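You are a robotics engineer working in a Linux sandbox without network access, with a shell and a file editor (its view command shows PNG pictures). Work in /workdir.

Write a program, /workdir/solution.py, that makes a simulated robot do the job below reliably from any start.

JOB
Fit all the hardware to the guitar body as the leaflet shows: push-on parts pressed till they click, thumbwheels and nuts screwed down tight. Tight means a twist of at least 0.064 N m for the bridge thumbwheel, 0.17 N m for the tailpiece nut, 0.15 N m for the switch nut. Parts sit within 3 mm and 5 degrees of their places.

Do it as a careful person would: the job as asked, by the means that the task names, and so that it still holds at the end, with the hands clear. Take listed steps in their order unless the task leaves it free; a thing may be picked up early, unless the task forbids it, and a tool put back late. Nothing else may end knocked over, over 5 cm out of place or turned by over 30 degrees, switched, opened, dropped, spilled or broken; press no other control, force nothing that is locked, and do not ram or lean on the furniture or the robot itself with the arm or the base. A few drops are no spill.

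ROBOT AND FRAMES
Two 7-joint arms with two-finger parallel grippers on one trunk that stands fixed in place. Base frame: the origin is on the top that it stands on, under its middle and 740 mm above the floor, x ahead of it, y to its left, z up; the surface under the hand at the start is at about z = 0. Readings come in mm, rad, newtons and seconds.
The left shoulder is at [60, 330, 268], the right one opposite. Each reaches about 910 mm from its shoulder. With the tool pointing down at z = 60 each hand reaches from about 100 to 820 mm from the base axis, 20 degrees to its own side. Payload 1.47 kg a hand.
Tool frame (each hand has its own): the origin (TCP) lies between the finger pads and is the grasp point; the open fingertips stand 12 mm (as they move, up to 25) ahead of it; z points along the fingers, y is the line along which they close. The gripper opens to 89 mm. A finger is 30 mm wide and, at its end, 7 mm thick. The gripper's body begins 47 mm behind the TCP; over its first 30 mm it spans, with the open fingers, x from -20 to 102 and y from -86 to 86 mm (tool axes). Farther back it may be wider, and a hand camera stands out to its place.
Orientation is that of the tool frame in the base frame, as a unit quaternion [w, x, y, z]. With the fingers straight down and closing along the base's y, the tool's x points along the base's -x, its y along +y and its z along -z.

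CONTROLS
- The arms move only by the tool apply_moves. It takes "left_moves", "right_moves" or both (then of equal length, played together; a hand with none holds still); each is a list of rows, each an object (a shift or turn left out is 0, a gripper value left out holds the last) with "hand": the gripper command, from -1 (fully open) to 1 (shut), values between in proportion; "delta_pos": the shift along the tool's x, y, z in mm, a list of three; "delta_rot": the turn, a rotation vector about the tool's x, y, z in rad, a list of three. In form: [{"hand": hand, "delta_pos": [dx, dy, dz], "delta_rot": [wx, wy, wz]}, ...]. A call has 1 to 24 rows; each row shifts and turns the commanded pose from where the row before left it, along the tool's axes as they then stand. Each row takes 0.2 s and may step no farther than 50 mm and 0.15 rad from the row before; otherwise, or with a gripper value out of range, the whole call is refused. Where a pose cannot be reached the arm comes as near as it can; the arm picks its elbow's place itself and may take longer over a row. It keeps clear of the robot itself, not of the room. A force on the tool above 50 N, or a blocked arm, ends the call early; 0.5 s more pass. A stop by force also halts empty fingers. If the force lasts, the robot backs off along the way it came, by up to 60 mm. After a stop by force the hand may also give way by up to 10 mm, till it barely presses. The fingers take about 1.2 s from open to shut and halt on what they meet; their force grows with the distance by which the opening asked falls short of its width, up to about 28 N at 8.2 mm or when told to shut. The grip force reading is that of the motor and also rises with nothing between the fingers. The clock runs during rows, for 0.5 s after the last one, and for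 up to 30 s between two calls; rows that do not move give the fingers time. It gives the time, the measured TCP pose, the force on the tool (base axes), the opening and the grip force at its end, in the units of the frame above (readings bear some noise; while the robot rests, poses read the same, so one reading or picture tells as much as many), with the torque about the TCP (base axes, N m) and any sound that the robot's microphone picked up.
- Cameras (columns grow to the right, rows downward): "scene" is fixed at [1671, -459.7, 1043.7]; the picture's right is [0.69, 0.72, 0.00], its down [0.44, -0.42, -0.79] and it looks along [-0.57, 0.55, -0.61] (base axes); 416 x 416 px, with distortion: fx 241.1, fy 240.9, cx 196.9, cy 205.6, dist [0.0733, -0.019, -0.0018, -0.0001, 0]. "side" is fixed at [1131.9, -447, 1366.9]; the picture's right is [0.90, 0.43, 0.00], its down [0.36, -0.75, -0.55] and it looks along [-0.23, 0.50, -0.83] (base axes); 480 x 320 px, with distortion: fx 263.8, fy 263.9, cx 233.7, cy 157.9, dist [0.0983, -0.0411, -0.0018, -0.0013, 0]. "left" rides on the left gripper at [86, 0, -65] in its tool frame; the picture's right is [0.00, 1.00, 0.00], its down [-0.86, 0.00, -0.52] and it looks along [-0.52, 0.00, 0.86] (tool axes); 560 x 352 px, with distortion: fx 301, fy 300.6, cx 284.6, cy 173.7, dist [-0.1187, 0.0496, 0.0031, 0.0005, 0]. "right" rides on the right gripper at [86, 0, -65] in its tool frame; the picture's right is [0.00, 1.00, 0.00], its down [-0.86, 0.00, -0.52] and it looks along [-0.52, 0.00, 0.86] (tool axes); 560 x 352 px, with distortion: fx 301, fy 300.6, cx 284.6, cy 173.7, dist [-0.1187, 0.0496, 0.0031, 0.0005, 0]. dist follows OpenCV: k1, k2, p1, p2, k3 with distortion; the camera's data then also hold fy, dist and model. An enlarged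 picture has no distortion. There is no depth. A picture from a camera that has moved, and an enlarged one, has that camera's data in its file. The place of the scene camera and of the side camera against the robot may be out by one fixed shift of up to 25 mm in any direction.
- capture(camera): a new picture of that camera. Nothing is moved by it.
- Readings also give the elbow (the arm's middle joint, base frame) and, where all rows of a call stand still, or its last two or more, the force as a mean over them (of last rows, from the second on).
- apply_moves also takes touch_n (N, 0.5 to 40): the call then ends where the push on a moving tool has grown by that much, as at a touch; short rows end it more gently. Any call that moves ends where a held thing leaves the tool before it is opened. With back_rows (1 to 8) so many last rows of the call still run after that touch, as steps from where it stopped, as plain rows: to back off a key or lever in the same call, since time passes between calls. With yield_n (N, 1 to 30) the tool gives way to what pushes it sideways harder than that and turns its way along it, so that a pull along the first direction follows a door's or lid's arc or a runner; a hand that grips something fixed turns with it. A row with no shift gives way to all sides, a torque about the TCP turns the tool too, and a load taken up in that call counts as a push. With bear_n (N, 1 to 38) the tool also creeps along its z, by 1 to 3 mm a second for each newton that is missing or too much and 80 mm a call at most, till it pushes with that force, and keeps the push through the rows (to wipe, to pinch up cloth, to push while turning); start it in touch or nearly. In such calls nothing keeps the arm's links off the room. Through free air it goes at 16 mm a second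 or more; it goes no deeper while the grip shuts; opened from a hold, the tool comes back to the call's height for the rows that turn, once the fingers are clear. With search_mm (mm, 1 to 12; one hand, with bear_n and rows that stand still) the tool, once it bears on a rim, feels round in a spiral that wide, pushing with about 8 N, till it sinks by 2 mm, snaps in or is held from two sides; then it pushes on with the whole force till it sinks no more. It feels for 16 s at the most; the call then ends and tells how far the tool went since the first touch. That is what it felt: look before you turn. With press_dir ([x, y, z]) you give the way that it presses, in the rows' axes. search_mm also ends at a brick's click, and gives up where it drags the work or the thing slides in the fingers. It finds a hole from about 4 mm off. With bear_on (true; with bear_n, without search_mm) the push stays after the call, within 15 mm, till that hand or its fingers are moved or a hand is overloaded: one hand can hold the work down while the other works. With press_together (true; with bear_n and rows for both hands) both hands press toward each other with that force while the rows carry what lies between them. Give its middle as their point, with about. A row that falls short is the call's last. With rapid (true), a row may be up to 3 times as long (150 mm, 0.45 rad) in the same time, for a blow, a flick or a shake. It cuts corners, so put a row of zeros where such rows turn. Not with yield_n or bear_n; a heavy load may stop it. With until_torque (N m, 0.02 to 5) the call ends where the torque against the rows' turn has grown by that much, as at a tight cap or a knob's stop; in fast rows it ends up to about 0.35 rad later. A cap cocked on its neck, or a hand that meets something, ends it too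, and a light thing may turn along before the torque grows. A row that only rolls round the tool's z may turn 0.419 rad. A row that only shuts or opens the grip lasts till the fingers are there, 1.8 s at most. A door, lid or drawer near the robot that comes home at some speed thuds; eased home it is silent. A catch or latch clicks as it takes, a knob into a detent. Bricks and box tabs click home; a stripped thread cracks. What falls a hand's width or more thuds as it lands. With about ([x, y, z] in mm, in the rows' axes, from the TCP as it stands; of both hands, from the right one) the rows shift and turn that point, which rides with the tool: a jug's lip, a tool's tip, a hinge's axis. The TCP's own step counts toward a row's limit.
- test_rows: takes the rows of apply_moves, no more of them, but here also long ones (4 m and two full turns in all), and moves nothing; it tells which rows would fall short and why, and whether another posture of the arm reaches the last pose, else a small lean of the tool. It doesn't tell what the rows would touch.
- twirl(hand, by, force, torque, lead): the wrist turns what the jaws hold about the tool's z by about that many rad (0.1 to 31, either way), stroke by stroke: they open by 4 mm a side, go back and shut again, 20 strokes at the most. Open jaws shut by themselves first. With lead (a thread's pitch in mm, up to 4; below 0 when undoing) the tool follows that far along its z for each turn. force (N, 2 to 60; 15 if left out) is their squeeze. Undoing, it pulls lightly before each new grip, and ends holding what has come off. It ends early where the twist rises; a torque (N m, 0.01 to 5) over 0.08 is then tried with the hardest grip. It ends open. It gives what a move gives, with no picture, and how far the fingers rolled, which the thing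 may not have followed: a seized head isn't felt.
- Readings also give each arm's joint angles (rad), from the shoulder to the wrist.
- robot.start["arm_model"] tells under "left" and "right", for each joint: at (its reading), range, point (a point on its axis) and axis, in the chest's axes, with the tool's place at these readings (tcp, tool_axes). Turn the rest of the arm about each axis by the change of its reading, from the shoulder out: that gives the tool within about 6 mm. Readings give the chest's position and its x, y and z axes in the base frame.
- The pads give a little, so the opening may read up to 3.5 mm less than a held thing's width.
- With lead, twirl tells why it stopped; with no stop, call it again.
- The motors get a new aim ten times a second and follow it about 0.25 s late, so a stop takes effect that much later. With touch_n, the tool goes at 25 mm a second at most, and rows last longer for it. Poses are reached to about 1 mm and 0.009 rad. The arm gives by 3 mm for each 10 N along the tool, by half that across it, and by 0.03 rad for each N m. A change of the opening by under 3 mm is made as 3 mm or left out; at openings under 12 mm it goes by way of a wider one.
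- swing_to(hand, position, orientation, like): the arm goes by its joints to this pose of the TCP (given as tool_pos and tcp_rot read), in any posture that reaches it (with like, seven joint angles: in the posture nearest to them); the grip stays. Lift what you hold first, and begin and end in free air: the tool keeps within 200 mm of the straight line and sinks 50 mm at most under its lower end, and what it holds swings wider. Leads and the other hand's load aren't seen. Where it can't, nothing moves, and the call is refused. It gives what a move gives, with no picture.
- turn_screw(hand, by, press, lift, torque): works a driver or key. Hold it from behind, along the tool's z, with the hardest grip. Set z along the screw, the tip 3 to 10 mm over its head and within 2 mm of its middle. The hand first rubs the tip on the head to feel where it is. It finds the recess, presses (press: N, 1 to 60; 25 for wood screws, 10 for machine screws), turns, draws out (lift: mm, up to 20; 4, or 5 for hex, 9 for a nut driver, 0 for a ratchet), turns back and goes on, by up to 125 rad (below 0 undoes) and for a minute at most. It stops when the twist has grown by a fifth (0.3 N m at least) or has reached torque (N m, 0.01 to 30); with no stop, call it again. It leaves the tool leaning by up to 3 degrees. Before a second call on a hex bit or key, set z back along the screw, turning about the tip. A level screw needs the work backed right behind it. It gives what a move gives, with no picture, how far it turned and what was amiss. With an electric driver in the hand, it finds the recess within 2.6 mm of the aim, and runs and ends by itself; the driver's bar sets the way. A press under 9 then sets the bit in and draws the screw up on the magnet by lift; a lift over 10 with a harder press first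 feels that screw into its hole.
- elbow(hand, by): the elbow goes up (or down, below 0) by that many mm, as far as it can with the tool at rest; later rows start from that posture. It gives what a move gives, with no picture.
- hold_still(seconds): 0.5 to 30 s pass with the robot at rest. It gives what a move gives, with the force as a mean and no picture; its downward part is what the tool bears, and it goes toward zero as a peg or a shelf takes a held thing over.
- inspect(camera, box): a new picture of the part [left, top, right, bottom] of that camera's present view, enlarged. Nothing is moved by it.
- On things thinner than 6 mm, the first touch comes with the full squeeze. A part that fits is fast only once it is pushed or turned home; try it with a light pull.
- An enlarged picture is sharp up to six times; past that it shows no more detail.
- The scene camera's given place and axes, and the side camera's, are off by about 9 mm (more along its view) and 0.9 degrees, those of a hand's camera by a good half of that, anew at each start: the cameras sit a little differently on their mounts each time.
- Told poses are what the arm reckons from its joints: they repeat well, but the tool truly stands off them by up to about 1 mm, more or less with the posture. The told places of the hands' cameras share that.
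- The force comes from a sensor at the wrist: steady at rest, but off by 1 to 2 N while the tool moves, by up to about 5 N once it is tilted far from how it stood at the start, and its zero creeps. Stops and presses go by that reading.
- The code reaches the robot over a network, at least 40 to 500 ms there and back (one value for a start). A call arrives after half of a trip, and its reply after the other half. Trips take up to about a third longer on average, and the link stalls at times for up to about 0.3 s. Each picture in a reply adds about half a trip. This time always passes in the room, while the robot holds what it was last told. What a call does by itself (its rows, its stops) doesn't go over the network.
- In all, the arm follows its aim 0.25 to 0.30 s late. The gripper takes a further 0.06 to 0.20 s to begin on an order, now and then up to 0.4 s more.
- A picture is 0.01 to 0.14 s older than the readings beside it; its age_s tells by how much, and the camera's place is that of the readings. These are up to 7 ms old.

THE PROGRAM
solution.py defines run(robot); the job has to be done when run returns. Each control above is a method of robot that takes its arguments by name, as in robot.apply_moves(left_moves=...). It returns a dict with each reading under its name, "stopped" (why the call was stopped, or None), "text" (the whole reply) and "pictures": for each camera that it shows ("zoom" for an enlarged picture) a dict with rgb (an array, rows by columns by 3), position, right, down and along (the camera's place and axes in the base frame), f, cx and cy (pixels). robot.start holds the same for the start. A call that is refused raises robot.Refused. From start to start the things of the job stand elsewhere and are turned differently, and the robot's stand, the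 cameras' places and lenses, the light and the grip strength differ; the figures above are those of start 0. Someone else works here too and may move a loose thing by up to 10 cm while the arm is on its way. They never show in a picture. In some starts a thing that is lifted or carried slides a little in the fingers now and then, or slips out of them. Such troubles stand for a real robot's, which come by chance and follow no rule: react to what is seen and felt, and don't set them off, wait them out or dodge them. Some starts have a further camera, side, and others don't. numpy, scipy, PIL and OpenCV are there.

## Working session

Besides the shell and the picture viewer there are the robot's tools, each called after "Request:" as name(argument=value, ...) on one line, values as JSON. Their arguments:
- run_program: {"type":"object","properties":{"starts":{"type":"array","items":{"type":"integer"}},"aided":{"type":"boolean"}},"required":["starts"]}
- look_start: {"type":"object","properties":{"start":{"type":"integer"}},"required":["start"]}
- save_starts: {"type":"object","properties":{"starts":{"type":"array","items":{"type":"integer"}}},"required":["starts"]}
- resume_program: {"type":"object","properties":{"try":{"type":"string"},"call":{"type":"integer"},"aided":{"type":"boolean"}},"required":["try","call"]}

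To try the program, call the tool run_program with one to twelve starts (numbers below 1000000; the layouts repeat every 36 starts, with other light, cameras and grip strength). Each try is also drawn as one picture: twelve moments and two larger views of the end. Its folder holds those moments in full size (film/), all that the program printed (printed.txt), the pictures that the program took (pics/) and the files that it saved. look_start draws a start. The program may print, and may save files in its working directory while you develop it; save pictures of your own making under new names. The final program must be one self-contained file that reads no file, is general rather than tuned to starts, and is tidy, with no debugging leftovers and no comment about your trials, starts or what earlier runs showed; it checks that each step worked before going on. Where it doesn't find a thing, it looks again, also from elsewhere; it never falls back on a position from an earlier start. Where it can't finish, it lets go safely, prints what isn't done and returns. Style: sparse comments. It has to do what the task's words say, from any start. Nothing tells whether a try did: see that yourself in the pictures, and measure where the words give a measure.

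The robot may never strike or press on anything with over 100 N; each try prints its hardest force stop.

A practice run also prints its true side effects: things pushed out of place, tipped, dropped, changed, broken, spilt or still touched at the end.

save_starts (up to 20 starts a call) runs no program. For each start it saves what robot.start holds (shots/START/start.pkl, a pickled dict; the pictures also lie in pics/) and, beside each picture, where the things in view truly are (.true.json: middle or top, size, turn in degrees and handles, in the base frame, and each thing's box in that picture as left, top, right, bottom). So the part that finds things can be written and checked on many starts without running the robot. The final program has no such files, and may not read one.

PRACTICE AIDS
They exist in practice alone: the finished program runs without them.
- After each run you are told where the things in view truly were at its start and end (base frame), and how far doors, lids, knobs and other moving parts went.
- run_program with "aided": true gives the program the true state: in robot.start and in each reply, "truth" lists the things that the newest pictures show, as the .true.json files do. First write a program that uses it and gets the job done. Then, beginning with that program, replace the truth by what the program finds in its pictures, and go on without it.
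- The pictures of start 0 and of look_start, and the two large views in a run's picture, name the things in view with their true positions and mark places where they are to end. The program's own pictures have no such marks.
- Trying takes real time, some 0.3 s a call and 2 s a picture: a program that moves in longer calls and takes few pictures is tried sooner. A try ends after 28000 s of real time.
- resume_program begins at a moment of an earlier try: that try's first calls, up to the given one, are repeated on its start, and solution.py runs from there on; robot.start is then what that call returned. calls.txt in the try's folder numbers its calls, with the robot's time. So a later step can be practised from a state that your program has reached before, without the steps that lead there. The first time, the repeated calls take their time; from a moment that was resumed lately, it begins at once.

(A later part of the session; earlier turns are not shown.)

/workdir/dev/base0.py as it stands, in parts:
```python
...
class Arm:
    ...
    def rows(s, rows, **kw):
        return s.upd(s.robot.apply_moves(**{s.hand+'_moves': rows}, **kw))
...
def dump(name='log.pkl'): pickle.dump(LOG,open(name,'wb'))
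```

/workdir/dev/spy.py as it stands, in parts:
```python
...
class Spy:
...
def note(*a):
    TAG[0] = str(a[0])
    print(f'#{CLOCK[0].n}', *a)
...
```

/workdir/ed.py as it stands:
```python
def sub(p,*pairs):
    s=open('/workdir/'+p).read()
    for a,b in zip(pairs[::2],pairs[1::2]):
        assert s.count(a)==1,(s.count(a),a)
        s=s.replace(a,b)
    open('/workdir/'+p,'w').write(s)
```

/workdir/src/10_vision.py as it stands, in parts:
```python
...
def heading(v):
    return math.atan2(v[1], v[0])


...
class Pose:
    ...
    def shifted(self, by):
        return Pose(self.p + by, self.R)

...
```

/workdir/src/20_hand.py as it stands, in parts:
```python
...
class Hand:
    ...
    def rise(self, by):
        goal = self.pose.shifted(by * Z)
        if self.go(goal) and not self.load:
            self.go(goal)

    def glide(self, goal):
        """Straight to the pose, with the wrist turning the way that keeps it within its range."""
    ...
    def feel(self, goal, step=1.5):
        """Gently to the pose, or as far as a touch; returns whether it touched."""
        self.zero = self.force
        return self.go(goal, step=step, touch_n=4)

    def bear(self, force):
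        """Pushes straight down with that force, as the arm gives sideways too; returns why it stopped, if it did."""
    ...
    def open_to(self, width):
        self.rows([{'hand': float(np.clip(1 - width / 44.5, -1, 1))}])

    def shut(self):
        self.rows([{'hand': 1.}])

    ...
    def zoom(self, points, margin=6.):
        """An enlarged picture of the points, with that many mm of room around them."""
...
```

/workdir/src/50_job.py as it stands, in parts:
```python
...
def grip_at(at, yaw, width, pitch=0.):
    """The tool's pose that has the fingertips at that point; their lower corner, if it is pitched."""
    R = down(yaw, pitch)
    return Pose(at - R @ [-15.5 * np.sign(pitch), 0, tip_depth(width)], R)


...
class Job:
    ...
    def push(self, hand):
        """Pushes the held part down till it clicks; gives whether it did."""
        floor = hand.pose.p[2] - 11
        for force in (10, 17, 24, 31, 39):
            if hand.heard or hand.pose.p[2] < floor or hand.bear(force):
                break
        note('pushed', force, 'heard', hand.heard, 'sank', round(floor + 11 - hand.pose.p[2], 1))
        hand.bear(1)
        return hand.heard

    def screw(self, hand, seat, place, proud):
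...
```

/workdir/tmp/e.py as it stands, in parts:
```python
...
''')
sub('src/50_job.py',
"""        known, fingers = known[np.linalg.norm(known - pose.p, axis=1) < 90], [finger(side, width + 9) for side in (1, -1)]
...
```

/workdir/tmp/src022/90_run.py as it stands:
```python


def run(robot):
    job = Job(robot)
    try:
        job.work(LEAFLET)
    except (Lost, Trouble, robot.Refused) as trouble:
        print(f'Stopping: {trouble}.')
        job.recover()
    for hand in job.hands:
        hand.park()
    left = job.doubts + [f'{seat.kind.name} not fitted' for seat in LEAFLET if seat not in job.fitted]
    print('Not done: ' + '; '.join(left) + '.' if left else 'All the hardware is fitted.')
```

```bash
cd /workdir; cat src/20_hand.py; cat src/90_run.py; cat mk.sh
```

```text
# ---------------------------------------------------------------- hands

DOWN = np.diag([-1., 1., -1.])
CAMERA = Pose([86, 0, -65], np.array([[0, 1, 0], [-.8565, 0, -.5162], [-.5162, 0, .8565]]).T)
BULK = np.array([[x, y, z] for x, y, z in ((-20, 86, -47), (60, 86, -47), (115, 25, -70), (0, 60, -250), (-50, 0, -250))
                 for y in (y, -y)])
GIVE = np.array([[0.45, 0, 0.25], [0, 0.4, 0], [0.25, 0, 0.77]])  # mm / N: outward, across, up
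WRIST, REACH, CRUISE = -247 * Z, 595, 165


class Trouble(Exception):
    pass


def down(yaw, pitch=0.):
    """Fingers down, the camera on the side opposite to `yaw`; `pitch` raises the camera."""
    return turn(yaw * Z) @ turn(pitch * Y) @ DOWN


def plumb(pose):
    """Fingers down, closing along the same line as at that pose."""
    return down(heading(pose.R[:, 1]) - math.pi / 2)


def tip_depth(width):
    """How far the fingertips stand ahead of the TCP at this opening."""
    return float(np.interp(width, [0, 12, 24, 35, 45, 56, 67, 78, 89],
                           [24, 24.6, 24.7, 24.2, 23.3, 21.6, 19.1, 16, 12]))


def finger_ends(width):
    """The edges of the pads and shells at the ends of both fingers, in the tool's frame."""
    end = tip_depth(width)
    layers = [(oblong(29, 100, 2.4, (0, end - 50.7)), (0, 2)), (oblong(31, 100, 2.2, (0, end - 50)), (2, 7))]
    return Shape([np.array([[x, side * (width / 2 + y), z] for x, z in outline for y in span])
                  for side in (1, -1) for outline, span in layers], step=0.7, keep=lambda p: p[2] > end - 14)


@functools.lru_cache
def finger(side, width):
    """The faces of a body round one whole finger, in the tool's frame."""
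    return faces([[x, side * (width / 2 + y), tip_depth(width) - back] for x in (15.5, -15.5)
                  for y, back in ((0, 0), (7, 0), (14, 12), (0, 70), (22, 70))])


class Hand:
    def __init__(self, robot, name):
        self.robot, self.name = robot, name
        self.side = 1 if name == 'left' else -1
        self.model = {k: np.array(v) for k, v in robot.start['arm_model'][name].items()}
        self.chest = Pose(robot.start['chest position'], np.array(robot.start['chest axes']).T)
        self.shoulder = self.chest(self.model['point'][0])
        self.mount, self.white, self.heard = Pose(), np.ones(3), False
        self.load, self.held, self.span, self.zero = None, Pose(), 0., np.zeros(3)
        self.read(robot.start)
        self.lens = self.look()

    def read(self, reply):
        w, x, y, z = reply[self.name + '_tcp_rot']
        self.pose = Pose(reply[self.name + '_tool_pos'], Rotation.from_quat([x, y, z, w]).as_matrix())
        self.force, self.moment = np.array(reply[self.name + '_wrist_force']), np.array(reply[self.name + '_moment'])
        self.joints = np.array(reply[self.name + '_joint angles'])
        self.width = reply[self.name + '_grip_width']
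        self.heard |= 'snap' in reply['text'] or 'click' in reply['text']
        return reply['stopped']

    def azimuth(self, point):
        return heading(np.subtract(point, self.shoulder))

    def roll(self, pose):
        """The wrist's angle from the middle of its range, for a tool that points roughly down."""
        return wrap(heading(pose.R[:, 0] + np.cross(Z, pose.R[:, 1])) - self.azimuth(pose.p))

    def stretch(self, pose):
        """The distance from the shoulder to the wrist joint."""
        d = (pose(WRIST) - self.shoulder) @ pose.R
        return math.hypot(d[2], math.hypot(d[0], d[1]) - 76)

    def reaches(self, point, spare=0):
        return self.stretch(Pose([*point[:2], 90], DOWN)) < REACH - spare

    def strain(self, pose):
        """How awkward the pose is for the wrist and the elbow, and how near to the leaflet's stand."""
        roll = abs(self.roll(pose))
        x, y, z = pose(BULK).T
        stand = np.minimum(345 - 0.36 * z - x, 280 - np.abs(y + 20)).clip(0).max()
        stand += max(0, math.hypot(*pose.R[:2, 2]) - 0.5) * max(0, 510 - pose(WRIST)[0])  # a low forearm
        return 0.05 * roll ** 2 + 30 * max(0, roll - 2.6) + max(0, self.stretch(pose) - REACH) / 10 + stand / 20

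    def eased(self, pose):
        """The pose, drawn toward the shoulder as far as a bent elbow needs."""
        while self.stretch(pose) > REACH:
            pose = pose.shifted(5 * unit(self.shoulder - pose(WRIST)))
        return pose

    def posture(self, pose):
        """Joint angles that reach the pose with the elbow up, and by how many mm they miss it."""
        m = self.model

        def error(q):
            tool = Pose(m['tcp'], m['tool_axes'].T)
            for i in reversed(range(7)):
                R = turn(unit(m['axis'][i]) * (q[i] - m['at'][i]))
                tool = Pose(m['point'][i] - R @ m['point'][i], R) @ tool
            tool = self.chest @ tool
            return np.r_[tool.p - pose.p, 200 * turn_vector(tool.R @ pose.R.T), 3 * q[2], q[4]]

        low, high = m['range'].T + [[0.1], [-0.1]]
        best = min((least_squares(error, [-self.azimuth(pose.p), 0, 0, 1.8, 0, 1.3, q], bounds=(low, high), max_nfev=40)
                    for q in (-2, 0, 2)), key=lambda s: s.cost)
        return best.x.tolist(), np.linalg.norm(best.fun[:6])

    def rows(self, rows, **options):
        return self.read(self.robot.apply_moves(**{self.name + '_moves': rows}, **options))

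    def go(self, *poses, step=40., **options):
        """Straight through the poses; returns why it stopped short, if it did."""
        rows, last = [], self.pose
        for pose in poses:
            spin = turn_vector(last.R.T @ pose.R)
            n = max(1, math.ceil(distance(pose.p, last.p) / step), math.ceil(np.linalg.norm(spin) / 0.145))
            for i in range(n):
                shift = (pose.p - last.p) @ last.R @ turn(spin * i / n) / n
                rows.append({'delta_pos': shift.tolist(), 'delta_rot': (spin / n).tolist()})
            last = pose
        for i in range(0, len(rows), 24):
            stopped = self.rows(rows[i:i + 24], **options)
            if stopped:
                return stopped

    def rise(self, by):
        goal = self.pose.shifted(by * Z)
        if self.go(goal) and not self.load:
            self.go(goal)

    def glide(self, goal):
        """Straight to the pose, with the wrist turning the way that keeps it within its range."""
        start = self.pose
        spin = self.roll(goal) + self.azimuth(goal.p) - self.roll(start) - self.azimuth(start.p)
        lean = turn_vector(turn(-spin * Z) @ goal.R @ start.R.T)
        n = max(1, math.ceil(distance(goal.p, start.p) / 39), math.ceil(math.hypot(spin, np.linalg.norm(lean)) / 0.135))
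        stopped = self.go(*(Pose(start.p + s * (goal.p - start.p), turn(s * spin * Z) @ turn(s * lean) @ start.R)
                            for s in np.arange(1, n + 1) / n))
        if stopped or apart(self.pose, goal) > 12:
            raise Trouble(f'the {self.name} hand was stopped on its way ({stopped})')

    def feel(self, goal, step=1.5):
        """Gently to the pose, or as far as a touch; returns whether it touched."""
        self.zero = self.force
        return self.go(goal, step=step, touch_n=4)

    def bear(self, force):
        """Pushes straight down with that force, as the arm gives sideways too; returns why it stopped, if it did."""
        axes = turn(self.azimuth(self.pose.p) * Z)
        for _ in range(4):
            excess = self.force - self.zero - force * Z
            if np.linalg.norm(excess) < 2:
                break
            shift = (0.52 + 0.33 * self.pose.R[2, 2] ** 2) * axes @ GIVE @ axes.T @ excess  # stiffer as it leans
            n = math.ceil(np.linalg.norm(shift) / 3)
            stopped = self.rows([{'delta_pos': (shift @ self.pose.R / n).tolist()}] * n + [{}])
            if stopped:
                return stopped

    def contact(self):
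        """Where a fingertip stands on something, from the moment that a push gives."""
        self.bear(0)
        force, moment, tip = self.force, self.moment, self.pose.R[:, 2] * tip_depth(self.width)
        point = self.pose.p + tip
        self.bear(8)
        force, moment = self.force - force, 1000 * (self.moment - moment)
        self.bear(0)
        point += np.cross(Z, moment - np.cross(tip, force)) / max(force[2], 3)
        note('contact', point, self.pose.inverse()(point), force)
        return point

    def travel(self, goal):
        """Up, across by the joints, and down."""
        if distance(self.pose.p[:2], goal.p[:2]) > 60 or apart(Pose(goal.p, self.pose.R), goal) > 40:
            if self.pose.p[2] < CRUISE - 5:
                self.rise(CRUISE - self.pose.p[2])
            self.swing(Pose([*goal.p[:2], max(goal.p[2], CRUISE)], goal.R))
        if apart(self.pose, goal) > 2:
            self.go(goal)
        if apart(self.pose, goal) > 5:
            raise Trouble(f'the {self.name} hand was stopped on its way')

    def swing(self, goal):
        x, y, z, w = Rotation.from_matrix(goal.R).as_quat().tolist()
        try:
            self.read(self.robot.swing_to(hand=self.name, position=goal.p.tolist(), orientation=[w, x, y, z],
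                                          like=self.posture(goal)[0]))
        except self.robot.Refused:
            raise Trouble(f'the {self.name} hand finds no way to {goal.p.round()}')

    def open_to(self, width):
        self.rows([{'hand': float(np.clip(1 - width / 44.5, -1, 1))}])

    def shut(self):
        self.rows([{'hand': 1.}])

    def view(self, picture):
        return View(picture, self.mount, [(self.pose, finger(side, self.width), 1.5) for side in (1, -1)], self.white)

    def look(self):
        return self.view(self.robot.capture(camera=self.name)['pictures'][self.name])

    def zoom(self, points, margin=6.):
        """An enlarged picture of the points, with that many mm of room around them."""
        lens = self.lens
        lens.camera = self.pose @ CAMERA @ self.mount
        points = np.reshape(points, (-1, 3))
        uv = lens.project(points)
        low, high = uv.min(0), uv.max(0)
        scale = lens.scale(points.mean(0))
        half = (high - low) / 2 + margin * scale
        half = np.clip((half / lens.size).max(), scale / 8, None).clip(1 / 12, 0.49) * lens.size
        centre = np.clip((low + high) / 2, half, lens.size - half)
        box = np.r_[centre - half, centre + half].round().astype(int).tolist()
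        return self.view(self.robot.inspect(camera=self.name, box=box)['pictures']['zoom'])

    def park(self):
        spot = Pose([380, 430 * self.side, 260], down(math.pi + 0.3 * self.side))
        if apart(self.pose, spot) > 20:
            self.travel(spot)

    def facing(self, point, R, away):
        """The tool's pose that has the point in the middle of the picture, that far away."""
        return self.eased(Pose(point - R @ CAMERA([0, -0.1 * away, away]), R))


def apart(a, b):
    return distance(a.p, b.p) + 100 * np.linalg.norm(turn_vector(a.R.T @ b.R))


def run(robot):
    job = Job(robot)
    for step in (lambda: job.work(LEAFLET), job.recover, job.park):
        try:
            step()
        except (Lost, Trouble, robot.Refused) as trouble:
            print(f'Stopping: {trouble}.')
    left = [f'{seat.kind.name} may not be fully home' for seat in job.unsure]
    left += [f'{seat.kind.name} not fitted' for seat in LEAFLET if seat not in job.fitted]
    print('Not done: ' + '; '.join(left) + '.' if left else 'All the hardware is fitted.')
#!/bin/bash
# mk.sh 'python settings' [dev files]: dev build; mk.sh alone: final build
cd /workdir
if [ $# -eq 0 ]; then cat src/*.py | grep -v '^ *note(' > solution.py
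else S="$1"; shift; (cat src/*.py dev/spy.py; echo "ONLY=None; VERBOSE=True"; echo "$S"; cat dev/main.py "$@") > solution.py; fi
python3 -m py_compile solution.py
```

```bash
cd /workdir; cat log.sh nt.sh; cat dev/hard.py; tail -60 runs/042_start299/out.txt; ./log.sh 042_start299 195 232
```

```text
#!/bin/bash
# log.sh RUN from to : calls and notes between call numbers
f=$(ls -d /workdir/runs/*$1* | head -1)/out.txt
awk -v a=$2 -v b=$3 '{ if (match($0,/#[0-9]+/)) n=substr($0,RSTART+1,RLENGTH-1)+0; if (n>=a && n<=b) print }' $f | sed -E "s/apply_moves /mv/; s/swing_to /sw/; s/\{'position[^}]*\}//; s/, 'press_dir[^]]*\]//; s/ t=[0-9]+//; s/ Mz=[-0-9.]+//; s/ g=0\.[0-9]//; s/ e=[-0-9./]+//; s/\{'touch_n': 4\}/T/; s/array//g; s/ +/ /g; s/, /,/g" | sed -E "s/\['stops so far[^]]*\]//" | cut -c1-200
#!/bin/bash
# nt.sh RUN from to [grep -v pattern]: notes only
awk -v a=$2 -v b=$3 '{ if (match($0,/#[0-9]+/)) n=substr($0,RSTART+1,RLENGTH-1)+0; if (n>=a && n<=b) print }' /workdir/runs/$1/out.txt | grep -v '^  #' | sed -E 's/array//g; s/ +/ /g; s/\[ /[/g' | grep -v "${4:-zzzz}" | cut -c1-140

import itertools, random
_Job4 = Job
class Job(_Job4):
    armed = None
    def drop(s, hand, uv, above, pitch):
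        at = s.guitar([*uv, 0]); kind = hand.load
        if not hand.reaches(at, -30): note('cannot reach drop'); return False
        level = TOP if s.inside(at) > -12 else 0
        R = down(hand.azimuth(at) + math.pi + s.rng.uniform(-.8, .8), pitch)
        tool = Pose(at, R); tool = tool.shifted(at - (tool @ hand.held)(kind.middle))
        s.carry(hand, tool)
        hand.go(hand.pose.shifted((max(level + above, 62) - kind.bottom(hand.pose @ hand.held)) * Z), step=10, touch_n=6)
        s.hint = np.r_[at[:2], level]
        s.release(hand); note('DROPPED', kind.name, uv, at)
        s.recover()
        return True
    def insert(s, hand, seat):
        if s.armed is not None:
            args, s.armed = s.armed, None
            if s.drop(hand, *args): raise Trouble('forced drop')
        return _Job4.insert(s, hand, seat)
    def leads(s, kind):
        return itertools.islice(_Job4.leads(s, kind), 12)
    def one(s, seat):
        note('==', seat.kind.name, seat.pose.p)
        n0, res = s.robot.n, 'FAIL'
        for attempt in range(8):
            try:
                s.fit_part(seat); res = 'ok'; break
            except Trouble as t:
                note('trouble', t); s.recover()
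            except Lost as t:
                note('lost', t); res = 'LOST'; s.recover(); break
        s.hint = None
        note('RESULT', seat.kind.name, res, attempt, n0, s.robot.n - n0); dump()
        s.out.append(f'{seat.kind.name[:6]} {res} {attempt}')
        return res == 'ok'
    def work(s, seats):
        s.rng = r = random.Random(int(s.robot.start['pictures']['scene']['rgb'].sum()))
        s.begin(); s.out = []
        if r.random() < SHARE:
            for i in (11, 12): s.one(seats[i])
            seat = seats[13]
            for cycle in range(3):
                if not s.one(seat) or cycle == 2 or s.robot.n > 650: break
                hand, place = s.come_over(seat, s.guitar @ seat.pose)
                hand.open_to(19)
                grip = grip_at(place.p + 5 * Z, hand.azimuth(place.p) + math.pi, 12.2)
                hand.glide(grip.shifted(30 * Z)); hand.feel(grip, 3); hand.shut()
                hand.load, hand.span, hand.held = TIP, hand.width, hand.pose.inverse() @ place
                note('pull', hand.go(hand.pose.shifted(30 * Z), step=3))
                if abs(hand.width - 12.2) > 3: hand.load = None; break
                s.fitted.remove(seat)
                s.drop(hand, r.choice([(r.uniform(60, 150), 142), (r.uniform(-60, 60), r.uniform(20, 80)), (r.uniform(60, 150), 150)]), 25, r.uniform(0, .5))
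        else:
            for i in (0, 1, 2, 4, 5): s.one(seats[i])
            for i in (14, 16):
                s.armed = (r.uniform(-102, -96), r.uniform(-30, 30)), 22, r.uniform(0.2, .7)
                if not s.one(seats[i]) or s.robot.n > 650: break
        builtins.print(s.out, [x.kind.name for x in s.unsure])
        s.fitted, s.unsure = list(LEAFLET), []
_run5 = run
def run(robot):
    _run5(robot)
    raise SystemError('harness: not a solution')
  #357 t=743 swing_to r {'position': [415.25393738265564, -311.4440662775839, 173.36089507153693]} p=[415.5, -311.8, 173.5] F=[0.9, 0.0, 0.4] Mz=0.0 w=88.9 g=0.1 e=539/0.0  
#358 above [(0.11, array([ 467., -306.,   10.])), (0.1, array([ 466., -305.,   16.])), (0.1, array([ 461., -315.,   48.]))]
#358 lead switch tip [ 422.5 -305.     8. ] 0.45
  #359 t=744 apply_moves r  p=[371.2, -308.1, 172.6] F=[0.9, -0.2, 0.0] Mz=0.01 w=88.9 g=0.1 e=500/0.0  
#360 above [(0.11, array([ 422., -305.,    4.])), (0.1, array([ 405., -280.,   16.])), (0.1, array([ 422., -305.,    9.]))]
#360 lead switch tip [ 443.75 -311.25   42.  ] 0.45
  #361 t=745 apply_moves r  p=[393.3, -314.6, 207.7] F=[0.8, 0.1, 0.4] Mz=0.0 w=88.6 g=0.1 e=510/0.0  
#362 above [(0.12, array([ 418., -290.,   49.])), (0.1, array([ 445., -308.,   30.])), (0.09, array([ 420., -293.,   54.]))]
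#362 lead switch tip [ 513.75 -311.25   42.  ] 0.45
  #363 t=747 swing_to r {'position': [462.7273681263089, -313.38247092874036, 207.36089507153702]} p=[462.6, -313.8, 207.4] F=[0.8, -0.3, 0.2] Mz=0.02 w=88.9 g=0.0 e=553/0.0  
#364 above [(0.13, array([ 530., -307.,    1.])), (0.11, array([ 522., -307.,   33.])), (0.1, array([ 522., -307.,   30.]))]
#364 lead switch tip [ 380. -270.    8.] 0.45
  #365 t=749 swing_to r {'position': [329.46762970042937, -279.5033021962869, 221.60033986994196]} p=[329.2, -279.2, 221.6] F=[0.8, 0.0, 0.4] Mz=0.01 w=88.9 g=0.2 e=425/0.0  
#366 above [(0.06, array([ 396., -274.,   12.])), (0.06, array([ 382., -266.,   10.])), (0.06, array([ 382., -283.,   59.]))]
#366 lead switch tip [ 367.5 -252.5    8. ] 0.45
  #367 t=750 apply_moves r  p=[317.8, -265.2, 237.0] F=[0.6, -0.1, 0.4] Mz=0.02 w=88.9 g=0.0 e=411/0.0  
#368 above [(0.07, array([ 363., -254.,   12.])), (0.06, array([ 368., -264.,   54.])), (0.06, array([ 375., -244.,   12.]))]
#368 lead switch tip [365.  -97.5  42. ] 0.45
  #369 t=752 swing_to r {'position': [380.0, -430.0, 260.0]} p=[380.3, -430.3, 260.1] F=[0.8, -0.1, -0.1] Mz=-0.01 w=88.9 g=0.0 e=552/-0.0  
  #370 t=755 swing_to l {'position': [335.0521543559053, -55.54151355084403, 273.6901316693438]} p=[335.0, -55.8, 273.9] F=[-0.8, -0.6, -0.3] Mz=0.05 w=22.0 g=0.1 e=563/0.0  
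#371 above [(0.11, array([358., -67.,  15.])), (0.11, array([362., -74.,  23.])), (0.1, array([363., -79.,  28.]))]
#371 lead switch tip [ 473.75 -230.     42.  ] 0.45
  #372 t=758 swing_to l {'position': [380.0, 430.0, 260.0]} p=[379.5, 430.6, 260.4] F=[-0.4, -0.2, 0.2] Mz=-0.01 w=22.0 g=0.0 e=552/-0.0  
  #373 t=759 swing_to r {'position': [424.1166491829175, -242.0161092808172, 207.36089507153693]} p=[424.4, -242.2, 206.6] F=[0.8, -0.2, -0.4] Mz=0.02 w=88.6 g=0.0 e=540/0.0  
#374 above [(0.07, array([ 452., -218.,   51.])), (0.07, array([ 468., -234.,   47.])), (0.06, array([ 475., -234.,   58.]))]
  #375 t=761 swing_to r {'position': [432.5793525214985, -99.66902347823427, 348.05927573355143]} p=[432.4, -99.6, 348.4] F=[0.9, -0.4, -0.1] Mz=0.03 w=88.9 g=0.1 e=557/0.0  
#376 find guitar [484.65 -99.95   0.  ] 0.85
  #377 t=764 swing_to r {'position': [404.75189296014884, -390.0, 314.30736131728133]} p=[404.2, -390.3, 314.4] F=[0.9, -0.2, 0.3] Mz=0.01 w=88.9 g=0.0 e=533/-0.0  
  #380 t=767 swing_to r {'position': [594.7518929601488, -390.0, 314.30736131728133]} p=[593.9, -390.0, 313.9] F=[0.6, 0.0, 0.1] Mz=-0.01 w=88.9 g=0.1 e=561/0.0  
  #383 t=770 swing_to r {'position': [404.75189296014884, -30.0, 314.30736131728133]} p=[405.0, -30.2, 314.3] F=[0.4, 0.0, 0.0] Mz=0.0 w=88.6 g=0.1 e=565/0.0  
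  #386 t=772 swing_to r {'position': [594.7518929601488, -30.0, 314.30736131728133]} p=[595.1, -30.5, 313.4] F=[0.9, -0.2, -0.1] Mz=0.0 w=88.6 g=0.1 e=532/-0.1  
  #389 t=775 swing_to r {'position': [380.0, -430.0, 260.0]} p=[381.0, -429.8, 259.5] F=[0.7, -0.1, 0.2] Mz=-0.01 w=88.9 g=0.1 e=552/-0.0  
  #390 t=777 swing_to l {'position': [404.75189296014884, 330.0, 314.30736131728133]} p=[404.9, 329.4, 315.3] F=[-0.9, -0.6, -0.2] Mz=0.02 w=22.0 g=0.0 e=530/0.0  
  #393 t=779 swing_to l {'position': [594.7518929601488, 330.0, 314.30736131728133]} p=[595.2, 330.3, 313.9] F=[-0.8, -0.8, 0.1] Mz=0.02 w=22.0 g=0.1 e=561/0.0  
  #396 t=811 swing_to l {'position': [380.0, 430.0, 260.0]} p=[381.3, 429.8, 259.9] F=[-0.6, -0.4, 0.2] Mz=-0.01 w=22.0 g=0.1 e=552/-0.0  
  #397 t=814 swing_to r {'position': [432.5587870580668, -99.94876939859017, 348.05927573355143]} p=[433.0, -100.6, 347.4] F=[0.3, -0.4, 0.7] Mz=0.02 w=88.9 g=0.1 e=557/0.0  
#398 find guitar [484.78 -99.87   0.  ] 0.86
  #399 t=817 swing_to r {'position': [486.0141422821882, -320.0, 309.36563946913014]} p=[486.1, -321.1, 308.3] F=[0.9, 0.1, 0.3] Mz=-0.01 w=88.9 g=0.1 e=565/-0.0  
  #402 t=820 swing_to r {'position': [676.0141422821882, -320.0, 309.36563946913014]} p=[675.9, -319.6, 309.9] F=[0.7, 0.2, 0.1] Mz=-0.02 w=88.9 g=0.1 e=515/-0.0  
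  #405 t=823 swing_to r {'position': [486.0141422821882, 39.99999999999999, 309.36563946913014]} p=[487.3, 38.9, 309.3] F=[0.8, 0.0, 0.2] Mz=-0.01 w=88.9 g=0.1 e=541/0.0  
  #408 t=825 swing_to r {'position': [605.4639915346761, -4.151318873492381, 275.1116284450997]} p=[605.1, -3.1, 275.5] F=[0.8, 0.1, 0.4] Mz=-0.01 w=88.9 g=0.1 e=498/-0.0  
  #411 t=829 swing_to r {'position': [380.0, -430.0, 260.0]} p=[380.6, -429.4, 260.1] F=[0.7, -0.1, 0.0] Mz=-0.01 w=88.9 g=0.0 e=552/-0.0  
  #412 t=831 swing_to l {'position': [486.0141422821882, 400.0, 309.36563946913014]} p=[485.2, 400.4, 309.9] F=[-0.6, -0.6, 0.1] Mz=0.01 w=22.0 g=0.0 e=565/0.0  
  #415 t=833 swing_to l {'position': [676.0141422821882, 400.0, 309.36563946913014]} p=[675.5, 400.5, 308.6] F=[-0.9, -0.6, 0.0] Mz=0.0 w=22.0 g=0.1 e=512/0.0  
#417 lead switch tip [333.53  -1.6   11.13] 0.65
  #418 t=866 swing_to l {'position': [300.5425242858657, 38.3730838895177, 280.7708526155309]} p=[301.1, 38.5, 280.7] F=[-0.7, -0.6, -0.2] Mz=0.05 w=22.0 g=0.0 e=529/0.0  
#419 above [(0.12, array([358.,   3.,  62.])), (0.1, array([326.,  -3.,   9.])), (0.1, array([353.,   4.,  52.]))]
#419 lead switch tip [354.73   1.7   42.31] 0.42
  #420 t=868 apply_moves l  p=[320.9, 40.2, 286.0] F=[-0.7, -0.6, 0.1] Mz=0.07 w=22.0 g=0.0 e=535/-0.0  
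#421 above [(0.39, array([362.,   7.,  52.])), (0.31, array([363.,   9.,  52.])), (0.22, array([363.,   9.,  48.]))]
#421 grip own 0.6 crowd 3.39 clash 6.81 strain 1.32 roll 1.93
  #422 t=869 apply_moves l  p=[321.0, 40.0, 286.0] F=[-1.0, -0.5, 0.1] Mz=0.07 w=22.0 g=0.0 e=535/-0.0  
  #423 t=872 swing_to l {'position': [362.3484064726926, 7.207538950491758, 165.0]} p=[362.5, 7.5, 165.3] F=[-0.6, -0.1, 0.3] Mz=0.0 w=22.0 g=0.1 e=562/-0.0  
  #424 t=873 apply_moves l  p=[363.2, 7.0, 114.5] F=[-0.6, -0.5, 0.3] Mz=-0.01 w=22.0 g=0.0 e=556/0.0  
#425 identify switch tip 0.42 [] [362.88   6.56  59.69] tilt 0.82
#425 lost no loose switch tip is to be seen
#425 RESULT switch tip LOST 0 305 120
  #426 t=875 apply_moves l  p=[363.5, 7.0, 164.3] F=[-0.7, -0.1, 0.1] Mz=0.0 w=22.0 g=0.0 e=562/0.0  
  #427 t=878 swing_to l {'position': [380.0, 430.0, 260.0]} p=[380.1, 430.1, 260.3] F=[-0.8, -0.3, 0.5] Mz=0.0 w=22.0 g=0.1 e=552/-0.0  
All the hardware is fitted.
 #195 mvl p=[443.1,81.0,139.4] F=[-0.5,-0.2,0.0] w=11.9 g=28.1 
 #196 mvl p=[441.8,81.2,123.6] F=[-0.7,0.2,-0.1] w=11.9 g=28.6 
 #197 mvl p=[442.4,81.3,101.7] F=[-0.9,0.2,-0.5] w=11.9 g=27.9 
#199 held [ 0.4 1.34 -0.11] 0.0 0.88 [ 1.42 1.42 -0.8 ] 0.02 0.92
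#199 guitar [519.14 -65.98 -0.02] 90.19 support 0.86
 #200 mvl p=[441.7,80.5,93.6] F=[-0.9,0.2,-0.3] w=11.9 g=27.8 
 #201 mvl p=[439.0,82.7,87.1] F=[-0.6,-0.1,-0.3] w=11.9 g=28.2 
 #202 mvl T p=[439.1,82.7,84.9] F=[-0.7,0.2,0.5] w=11.9 g=28.1 STOP:row 4 touch 
#202 probe [-3.4 2.11] off [-0.28 3.56] proud 3.7
 #203 mvl p=[442.2,80.4,88.1] F=[-0.8,0.2,-0.2] w=11.9 g=28.1 
 #204 mvl T p=[442.4,80.7,83.0] F=[-0.3,0.3,0.2] w=11.9 g=28.0 STOP:row 6 touch 
#204 probe [0. 0.] off [-0.03 -0.29] proud 1.9
 #205 mvl p=[441.8,81.2,81.6] F=[-1.4,0.2,8.1] w=11.9 g=28.0 
 #206 mvl p=[441.9,81.1,80.7] F=[1.2,-0.9,8.7] w=11.9 g=27.9 
 #207 mvl p=[441.9,81.1,80.4] F=[1.0,-0.6,10.1] w=11.9 g=27.6 
 #208 mvl p=[442.0,81.1,80.2] F=[-0.8,1.2,10.7] w=11.9 g=27.4 
#208 eased -0.8
 #209 mvl p=[442.0,81.0,80.3] F=[-1.3,0.6,2.8] w=11.9 g=28.0 
 #210 mvl p=[442.0,80.9,80.4] F=[-0.6,0.1,0.4] w=11.9 g=27.6 
 #211 mvl p=[442.0,81.0,80.2] F=[-0.9,-0.2,6.6] w=11.9 g=27.7 
 #212 mvl p=[442.0,81.1,80.1] F=[-2.3,1.1,11.5] w=11.9 g=27.6 
 #213 mvl p=[441.9,81.2,80.1] F=[-0.4,-1.3,8.6] w=11.9 g=27.8 
 #214 mvl p=[442.2,81.0,79.4] F=[-0.8,0.8,15.0] w=11.9 g=28.0 
 #215 mvl p=[441.9,81.4,78.5] F=[0.5,-1.2,20.5] w=11.9 g=27.9 
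 #216 mvl p=[441.9,81.3,75.8] F=[0.0,-0.3,19.4] w=11.9 g=28.3 
 #217 mvl p=[441.9,81.3,75.8] F=[0.8,-1.2,22.3] w=11.9 g=28.0 
 #218 mvl p=[441.9,81.3,75.8] F=[0.8,-1.2,22.2] w=11.9 g=27.7 
 #219 mvl p=[442.0,81.4,75.7] F=[-1.7,1.2,32.7] w=11.9 g=28.1 
 #220 mvl p=[441.9,81.4,75.7] F=[0.7,-1.6,29.3] w=11.9 g=28.0 
 #221 mvl p=[442.0,81.4,75.7] F=[-1.7,1.1,32.8] w=11.9 g=28.1 
 #222 mvl p=[442.0,81.4,75.7] F=[-1.0,0.5,30.2] w=11.9 g=27.9 
 #223 mvl p=[441.9,81.4,75.6] F=[0.8,-0.3,38.6] w=11.9 g=28.0 
#223 pushed 39 heard False sank 4.8
 #224 mvl p=[441.8,81.1,76.1] F=[-1.1,-0.3,0.8] w=11.9 g=27.8 
 #225 mvl p=[440.7,80.9,97.7] F=[1.0,-2.9,-12.7] w=11.9 g=28.1 
 #226 mvl p=[442.5,80.7,102.7] F=[1.2,-3.7,-13.4] w=11.9 g=28.0 
#228 held [ 1.57 -0.55 -0.7 ] 0.0 0.79 [ 5.22 -0.36 -6.77] -0.08 0.86
#228 guitar [522.24 -80.53 0.56] 89.15 support 0.4
 #229 mvl p=[442.8,81.6,168.1] F=[0.9,-2.5,-13.7] w=11.9 g=28.1 
#229 trouble the left hand finds no way to [467. -66. 348.]
 #230 mvl p=[442.9,83.2,120.7] F=[-2.9,4.0,-10.3] w=11.9 g=28.3 
 #231 mvl p=[443.8,79.2,139.5] F=[-0.4,-0.3,-0.2] w=11.9 g=27.7 
 #232 mvl p=[437.8,-77.3,138.1] F=[-0.3,0.0,0.0] w=11.9 g=27.8 
```

```bash
cd /workdir; cat dev/spy.py; cat dev/main.py; grep -n "snap\|click" runs/042_start299/out.txt | head -20; grep -n "snap\|click" runs/042_start227/out.txt | head; ls runs/042_start299
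```

```text
# ---- dev logging
import pickle, re
np.set_printoptions(precision=2, suppress=True, linewidth=200)
LOG = []
TAG = ['']
HANDS = {}
class Spy:
    def __init__(s, robot, verbose=True):
        CLOCK[0] = s
        s.robot, s.start, s.Refused, s.n, s.last, s.verbose = robot, robot.start, robot.Refused, 0, robot.start, verbose
    def __getattr__(s, name):
        f = getattr(s.robot, name)
        def call(**kw):
            r = f(**kw); s.n += 1
            if name in ('capture', 'inspect'):
                h = kw['camera']; p = dict(r['pictures'][h if name == 'capture' else 'zoom'])
                p['rgb'] = cv2.imencode('.jpg', p['rgb'], [1, 95])[1]
                p.update(n=s.n, hand=h, tag=TAG[0], truth=r.get('truth'), **{k: s.last.get(h + '_' + k) for k in ('tool_pos', 'tcp_rot', 'grip_width', 'joint angles')})
                if h in HANDS: p.update(mount=(HANDS[h].mount.p, HANDS[h].mount.R), white=HANDS[h].white)
                LOG.append(p)
            elif name != 'test_rows':
                s.last = r
                h = kw.get('hand') or ('left' if 'left_moves' in kw else 'right')
                opts = {k: v for k, v in kw.items() if not k.endswith('_moves') and k not in ('like', 'orientation', 'hand')}
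                extra = [l for l in r['text'].split('\n') if l.strip() and not re.match(r'(time|left_|right_|chest|left joints|right joints|stopped|strokes)', l)]
                if s.verbose: print(f"  #{s.n} t={r['time']:.0f} {name} {h[0]} {opts or ''} p={r[h+'_tool_pos']} F={r[h+'_wrist_force']} Mz={r[h+'_moment'][2]} w={r[h+'_grip_width']} g={r[h+'_grasp_force']} e={r[h+'_elbow'][2]:.0f}/{r[h+'_joint angles'][2]:.1f} {'STOP:'+re.sub(r'stopped in |[(].*?hand[)]: |; the commanded.*', '', r['stopped']).replace('the force on the tool changed by as much as was asked','touch') if r['stopped'] else ''} {extra or ''}")
            return r
        return call
def dump(): pickle.dump(LOG, open('log.pkl', 'wb'))
CLOCK = [None]
def note(*a):
    TAG[0] = str(a[0])
    print(f'#{CLOCK[0].n}', *a)
import builtins
_OUT = []
def print(*a):
    with open('out.txt', 'a') as f: builtins.print(*a, file=f)
    if a and isinstance(a[0], str) and a[0].startswith(('Trying', 'Stopping', 'Not done', 'All the', 'Traceback')): builtins.print(*a)

import traceback
_Job, _run = Job, run
class Job(_Job):
    def __init__(s, robot):
        _Job.__init__(s, robot); HANDS.update({h.name: h for h in s.hands})
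    def work(s, seats):
        _Job.work(s, [seats[i] for i in ONLY] if ONLY else seats)
def run(robot):
    spy = Spy(robot, VERBOSE)
    try: _run(spy)
    except Exception: print(traceback.format_exc())
    finally: dump()
282:  #276 t=563 apply_moves l  p=[439.9, 92.1, 76.2] F=[1.5, -0.5, 18.0] Mz=0.12 w=11.9 g=28.1 e=487/-0.1  ['heard: snap']
169:  #175 t=409 apply_moves l  p=[439.5, 81.8, 75.7] F=[1.6, -1.2, 23.4] Mz=0.19 w=12.0 g=27.6 e=492/0.0  ['heard: snap']
calls.txt
film
film.png
log.pkl
out.txt
pics
printed.txt
solution.py
```

```bash
cd /workdir; ./log.sh 042_start299 232 306 | head -120; echo; ./log.sh 042_start227 150 260 | grep -B22 -A8 pushed
```

```text
 #232 mvl p=[437.8,-77.3,138.1] F=[-0.3,0.0,0.0] w=11.9 g=27.8 
 #233 mvl p=[437.4,-77.5,136.8] F=[-0.2,0.0,-0.1] w=11.9 g=27.9 
 #234 mvl p=[437.7,-78.5,117.0] F=[-0.2,-0.1,0.2] w=11.9 g=28.4 
#235 guitar [519.17 -57.5 0.1 ] 89.36 support 0.82
 #236 mvl p=[438.2,-78.1,117.3] F=[-0.1,0.0,0.3] w=11.9 g=28.0 
 #237 mvl p=[437.1,-68.2,117.8] F=[-0.1,0.2,0.2] w=11.9 g=27.5 
 #238 mvl p=[437.3,-68.0,82.2] F=[-0.1,0.2,0.1] w=11.9 g=28.1 
 #239 mvl T p=[437.8,-67.6,71.8] F=[-0.2,0.3,0.8] w=11.9 g=27.9 STOP:row 10 touch 
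#239 set down 42.64303155682609
 #240 mvl p=[437.8,-67.6,71.7] F=[-0.3,0.0,0.3] w=19.1 
 #241 mvl p=[437.8,-67.6,71.7] F=[-0.2,0.1,0.1] w=19.1 
 #242 mvl p=[437.5,-67.4,123.6] F=[-0.2,-0.1,-0.1] w=19.1 
 #243 mvl p=[437.6,-68.0,163.4] F=[-0.3,0.2,-0.3] w=19.1 
 #244 swl p=[400.2,-29.2,207.5] F=[-0.2,-0.6,-0.3] w=19.1 
#245 above [(0.91,([433.,-63.,48.])),(0.81,([432.,-63.,45.])),(0.63,([432.,-63.,42.]))]
#245 grip own -3 crowd 0.14 clash 0.0 strain 0.0 roll 0.02
 #246 mvl p=[400.0,-29.6,207.2] F=[-0.3,-0.6,-0.4] w=22.0 
 #247 swl p=[433.5,-63.3,165.0] F=[-0.4,0.0,0.1] w=22.0 
 #248 mvl p=[432.2,-62.9,114.3] F=[-0.5,-0.3,-0.1] w=22.0 
#249 identify switch tip 0.89 [] [432.93 -63.5 48.18] tilt 1.57
#249 grip own -3 crowd 0.12 clash 0.0 strain 0.0 roll 0.02
 #250 mvl p=[432.2,-62.8,114.1] F=[-0.4,-0.2,0.0] w=18.0 
 #251 mvl p=[436.5,-66.6,113.7] F=[-0.1,0.2,0.1] w=18.0 
 #252 mvl T p=[436.8,-67.2,71.3] F=[-0.3,0.0,1.7] w=18.0 
 #253 mvl p=[437.7,-66.5,71.1] F=[0.3,1.3,2.9] w=11.9 g=27.7 
 #254 mvl p=[436.2,-67.1,136.2] F=[-0.3,0.1,-0.4] w=11.9 g=28.3 
 #255 mvl p=[438.2,-66.6,139.2] F=[-0.4,0.0,-0.4] w=11.9 g=28.3 
 #256 mvl p=[440.0,91.6,140.5] F=[-0.2,-0.1,-0.2] w=11.9 g=27.6 
 #257 mvl p=[440.8,92.5,124.4] F=[-0.7,-0.1,-0.3] w=11.9 g=28.0 
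 #258 mvl p=[440.5,92.2,102.8] F=[-1.1,0.1,-0.2] w=11.9 g=27.9 
#260 held [-0.22 1.37 0.13] 0.0 0.84 [ 1.17 1.45 -0.7 ] 0.04 0.89
#260 guitar [517.7 -57.64 -0.16] 89.43 support 0.85
 #261 mvl p=[439.5,91.5,94.0] F=[-0.8,0.0,-0.3] w=11.9 g=27.5 
 #262 mvl p=[437.1,93.3,88.3] F=[-0.8,-0.1,-0.2] w=11.9 g=27.7 
 #263 mvl T p=[436.5,92.7,85.7] F=[-0.6,0.1,0.3] w=11.9 g=28.0 STOP:row 5 touch 
#263 probe [-3.61 1.73] off [0.33 3.87] proud 3.4
 #264 mvl p=[440.7,91.1,88.8] F=[-0.7,0.2,-0.4] w=11.9 g=27.7 
 #265 mvl T p=[440.5,91.8,83.9] F=[-0.9,0.2,-0.2] w=11.9 g=28.3 STOP:row 6 touch 
#265 probe [0. 0.] off [-0.41 -0.12] proud 1.6
 #266 mvl p=[440.0,91.9,82.7] F=[-0.1,-0.4,8.0] w=11.9 g=28.0 
 #267 mvl p=[440.1,91.9,81.4] F=[-1.3,0.2,8.6] w=11.9 g=28.1 
 #268 mvl p=[440.0,92.0,81.3] F=[0.2,-0.4,10.3] w=11.9 g=27.7 
#268 eased -1.0
 #269 mvl p=[440.0,91.9,81.4] F=[-0.7,-0.3,0.4] w=11.9 g=27.9 
 #270 mvl p=[440.0,92.0,81.3] F=[-0.6,0.7,9.2] w=11.9 g=27.5 
 #271 mvl p=[440.3,92.0,80.6] F=[-0.6,0.3,14.6] w=11.9 g=27.8 
 #272 mvl p=[440.2,92.1,80.5] F=[0.5,-1.3,14.9] w=11.9 g=28.4 
 #273 mvl p=[440.2,92.0,79.9] F=[-1.1,0.7,17.3] w=11.9 g=27.3 
 #274 mvl p=[440.1,92.1,79.1] F=[-0.9,0.2,21.4] w=11.9 g=28.2 
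 #275 mvl p=[439.9,92.2,79.0] F=[0.3,-1.2,21.9] w=11.9 g=27.9 
 #276 mvl p=[439.9,92.1,76.2] F=[1.5,-0.5,18.0] w=11.9 g=28.1 ['heard: snap']
 #277 mvl p=[439.9,92.1,76.1] F=[0.7,-1.7,22.5] w=11.9 g=28.2 
#277 pushed 31 heard True sank 5.3
 #278 mvl p=[439.9,91.9,76.5] F=[1.6,0.7,0.2] w=11.9 g=27.9 
 #279 mvl p=[439.9,91.9,76.5] F=[0.0,0.1,0.0] w=11.9 g=28.6 
 #280 mvl p=[439.9,91.8,76.5] F=[-0.9,0.0,0.1] w=19.1 
 #281 mvl p=[439.4,92.0,135.6] F=[-0.9,0.1,-0.2] w=19.1 
 #282 mvl p=[428.9,71.0,135.9] F=[-0.5,-0.1,-0.3] w=19.1 
 #283 mvl p=[429.0,71.2,136.3] F=[-0.4,-0.2,-0.1] w=0.0 g=22.3 
 #284 mvl T p=[429.3,71.4,110.4] F=[-0.5,-0.4,0.0] w=0.0 g=21.7 
 #285 mvl T p=[429.8,71.2,104.8] F=[-0.3,-0.1,0.6] w=0.0 g=21.8 STOP:row 7 touch 
 #286 mvl p=[429.7,71.1,104.5] F=[-1.3,0.4,13.3] w=0.0 g=21.9 
#286 pressed 13 heard True proud 1.0
 #287 mvl p=[429.1,71.7,104.7] F=[-0.9,0.1,0.7] w=0.0 g=21.6 
 #288 mvl p=[429.2,71.4,136.8] F=[-0.3,-0.1,-0.3] w=0.0 g=22.2 
 #289 mvl p=[429.3,71.6,136.5] F=[-0.4,-0.1,-0.4] w=60.1 
#290 guitar [518.83 -57.21 -0.51] 89.36 support 0.88
#290 check proud [-0.01 -0. -0.39] support 0.79 colour 1.0
#290 RESULT switch tip ok 1 160 130
 #291 mvl p=[430.4,71.6,114.2] F=[-0.6,0.1,-0.4] w=60.1 
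 #292 mvl p=[430.0,71.7,136.1] F=[-0.5,-0.3,-0.3] w=60.1 
 #293 mvl p=[430.2,71.5,136.0] F=[-0.6,-0.2,0.0] w=60.1 
#294 guitar [518.63 -57.27 -0.35] 89.34 support 0.88
#294 check proud [ 0.01 0.01 -0.46] support 0.77 colour 1.0
 #295 mvl p=[430.2,71.6,136.0] F=[-0.5,-0.1,-0.1] w=19.1 
 #296 mvl p=[430.0,72.2,120.0] F=[-0.4,0.0,-0.1] w=19.1 
 #297 mvl T p=[429.8,72.1,89.1] F=[-0.6,0.0,0.0] w=19.1 
 #298 mvl p=[429.6,71.6,89.0] F=[-1.0,-1.5,-0.1] w=11.9 g=27.8 
 #299 mvl p=[429.7,71.4,118.2] F=[1.5,-3.5,-12.6] w=11.9 g=28.0 
#299 pull None
 #300 mvl p=[429.8,71.8,117.4] F=[1.5,-2.8,-12.2] w=11.9 g=27.7 
 #301 mvl p=[367.3,6.4,116.4] F=[-2.8,2.5,-10.4] w=11.9 g=28.5 
 #302 mvl {'touch_n': 6} p=[366.7,5.7,91.2] F=[-2.9,2.7,-10.7] w=11.9 g=28.1 
 #303 mvl p=[369.6,4.0,93.1] F=[-0.5,-0.3,-0.2] w=19.1 
#303 DROPPED switch tip (60.52577321416542,150) [369.33 4.97 0. ]
 #304 mvl p=[369.3,4.2,92.6] F=[-0.6,-0.1,0.0] w=25.9 
 #305 mvl p=[369.0,4.5,113.5] F=[-0.5,-0.2,-0.2] w=25.9 
#305 == switch tip [128. 90. 60.3]
 #306 mvl p=[369.0,4.2,165.4] F=[-0.6,-0.2,-0.6] w=25.9 

#159 held [ 1.76 -1.6 -0.68] -0.0 0.72 [-0.38 -1.56 2.8 ] 0.03 0.9
#159 guitar [521.32 -68.69 -0.68] 90.03 support 0.81
 #160 mvl p=[439.1,82.1,94.9] F=[-0.3,0.5,-0.4] w=12.0 g=28.1 
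 #161 mvl p=[435.9,83.4,89.4] F=[-0.4,0.6,-0.2] w=12.0 g=27.7 
 #162 mvl T p=[436.1,83.5,85.2] F=[-0.4,0.4,0.3] w=12.0 g=27.8 STOP:row 6 touch 
#162 probe [-3.64 1.65] off [-0.08 4.02] proud 2.2
 #163 mvl p=[439.7,80.8,88.0] F=[-0.3,0.5,-0.9] w=12.0 g=27.9 
 #164 mvl T p=[440.1,81.7,83.2] F=[-0.2,0.3,0.6] w=12.0 g=28.0 STOP:row 7 touch 
#164 probe [0. 0.] off [-0.42 -0.35] proud 0.2
 #165 mvl p=[439.7,81.8,82.4] F=[0.6,-0.7,6.5] w=12.0 g=28.3 
 #166 mvl p=[439.6,81.8,80.8] F=[0.4,-1.1,7.8] w=12.0 g=27.7 
 #167 mvl p=[439.6,81.8,80.4] F=[0.1,-0.4,9.7] w=12.0 g=28.3 
#167 eased -2.4
 #168 mvl p=[439.6,81.7,80.6] F=[-0.5,0.4,0.5] w=12.0 g=27.8 
 #169 mvl p=[439.6,81.8,80.4] F=[-0.6,1.9,8.9] w=12.0 g=27.9 
 #170 mvl p=[439.8,81.6,80.1] F=[-0.4,1.6,14.4] w=12.0 g=28.3 
 #171 mvl p=[439.7,81.7,80.0] F=[1.1,0.1,14.6] w=12.0 g=28.0 
 #172 mvl p=[439.8,81.7,79.7] F=[-0.3,-0.4,16.9] w=12.0 g=28.1 
 #173 mvl p=[439.7,81.8,78.6] F=[-0.7,1.4,20.9] w=12.0 g=27.8 
 #174 mvl p=[439.7,81.8,78.5] F=[0.4,0.2,21.4] w=12.0 g=27.9 
 #175 mvl p=[439.5,81.8,75.7] F=[1.6,-1.2,23.4] w=12.0 g=27.6 ['heard: snap']
 #176 mvl p=[439.6,81.9,75.6] F=[-0.5,0.5,30.8] w=12.0 g=27.6 
#176 pushed 39 heard True sank 5.0
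 #177 mvl p=[439.6,81.6,76.0] F=[0.7,-0.7,2.6] w=12.0 g=28.6 
 #178 mvl p=[439.6,81.5,76.1] F=[0.4,0.0,-3.2] w=12.0 g=28.2 
 #179 mvl p=[439.6,81.5,76.1] F=[-0.6,0.9,-0.8] w=12.0 g=27.8 
 #180 mvl p=[440.0,81.4,75.7] F=[0.4,-0.2,2.4] w=18.8 
 #181 mvl p=[438.4,81.7,136.3] F=[-0.8,0.4,-0.4] w=19.2 
 #182 mvl p=[431.6,59.5,136.4] F=[-0.2,0.1,0.1] w=19.2 
 #183 mvl p=[432.0,59.8,136.2] F=[-0.1,0.3,0.3] w=0.0 g=21.9 
 #184 mvl T p=[431.0,59.1,109.3] F=[-0.1,-0.1,0.2] w=0.0 g=21.9 
```

```bash
cd /workdir; python3 - <<'E'
from ed import sub
sub('src/50_job.py', '''        """Pushes the held part down till it clicks; gives whether it did."""
        floor = hand.pose.p[2] - 11
        for force in (10, 17, 24, 31, 39):
            if hand.heard or hand.pose.p[2] < floor or hand.bear(force):
                break
        note('pushed', force, 'heard', hand.heard, 'sank', round(floor + 11 - hand.pose.p[2], 1))
        hand.bear(1)
        return hand.heard
''', '''        """Pushes the held part down; gives whether it clicked or sank past its catch, so that it must not be lifted."""
        start = hand.pose.p[2]
        for force in (10, 17, 24, 31, 39):
            if hand.heard or start - hand.pose.p[2] > 7 or hand.bear(force):
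                break
        sank = start - hand.pose.p[2]
        note('pushed', force, 'heard', hand.heard, 'sank', round(sank, 1))
        hand.bear(1)
        return hand.heard or sank > 2.5
''')
E
cat > dev/t299.py <<'E'

def run(robot):
    spy = Spy(robot, True)
    hand = Hand(spy, 'left')
    hand.zero = np.array([-0.7, 0.2, -0.3])
    hand.bear(1)
    p = hand.pose((np.array([0, 0, 0])))
    hand.open_to(hand.width + 7)
    hand.rows([{}, {}, {}])
    hand.rise(60)
    hand.zoom(np.array([[431, 60, 70.]]), 25)
    hand.shut()
    tool = grip_at(np.array([429.4, 61.5, 79.3]), heading(hand.pose.R[:, 1]) - math.pi / 2, 0)
    hand.glide(tool.shifted(30 * Z))
    hand.feel(tool.shifted(-6 * Z))
    for f in (13, 23, 33): hand.bear(f)
    hand.bear(0); hand.rise(35); hand.open_to(60)
    hand.zoom(np.array([[431, 60, 70.]]), 25)
    dump()
    raise SystemError('harness: not a solution')
E
./mk.sh '' dev/t299.py; sed -n 220,228p runs/042_start299/calls.txt | cut -c1-200; head -5 runs/042_start299/calls.txt | cut -c1-200; grep -n "TIP" src/30_models.py
```

```text
220 492.2 s apply_moves
221 493.3 s apply_moves
222 494.3 s apply_moves
223 495.6 s apply_moves
224 497.6 s apply_moves
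225 498.5 s apply_moves
226 499.3 s apply_moves
227 499.4 s capture
228 499.6 s inspect
1 0.1 s capture
2 0.2 s capture
3 4.2 s swing_to
4 7.7 s swing_to
5 7.8 s capture
125:TIP = Kind('switch tip', RED, [lathe((5.3, 0), (6.2, 2.7), (6.2, 15.2), (4.45, 19.1), (0.3, 19.4))],
163:              Seat(COLLAR, SWITCH, 70, 50.4, 44.3, torque=0.2), Seat(TIP, SWITCH, 70, 67, 60.3, clicks=True)]
```

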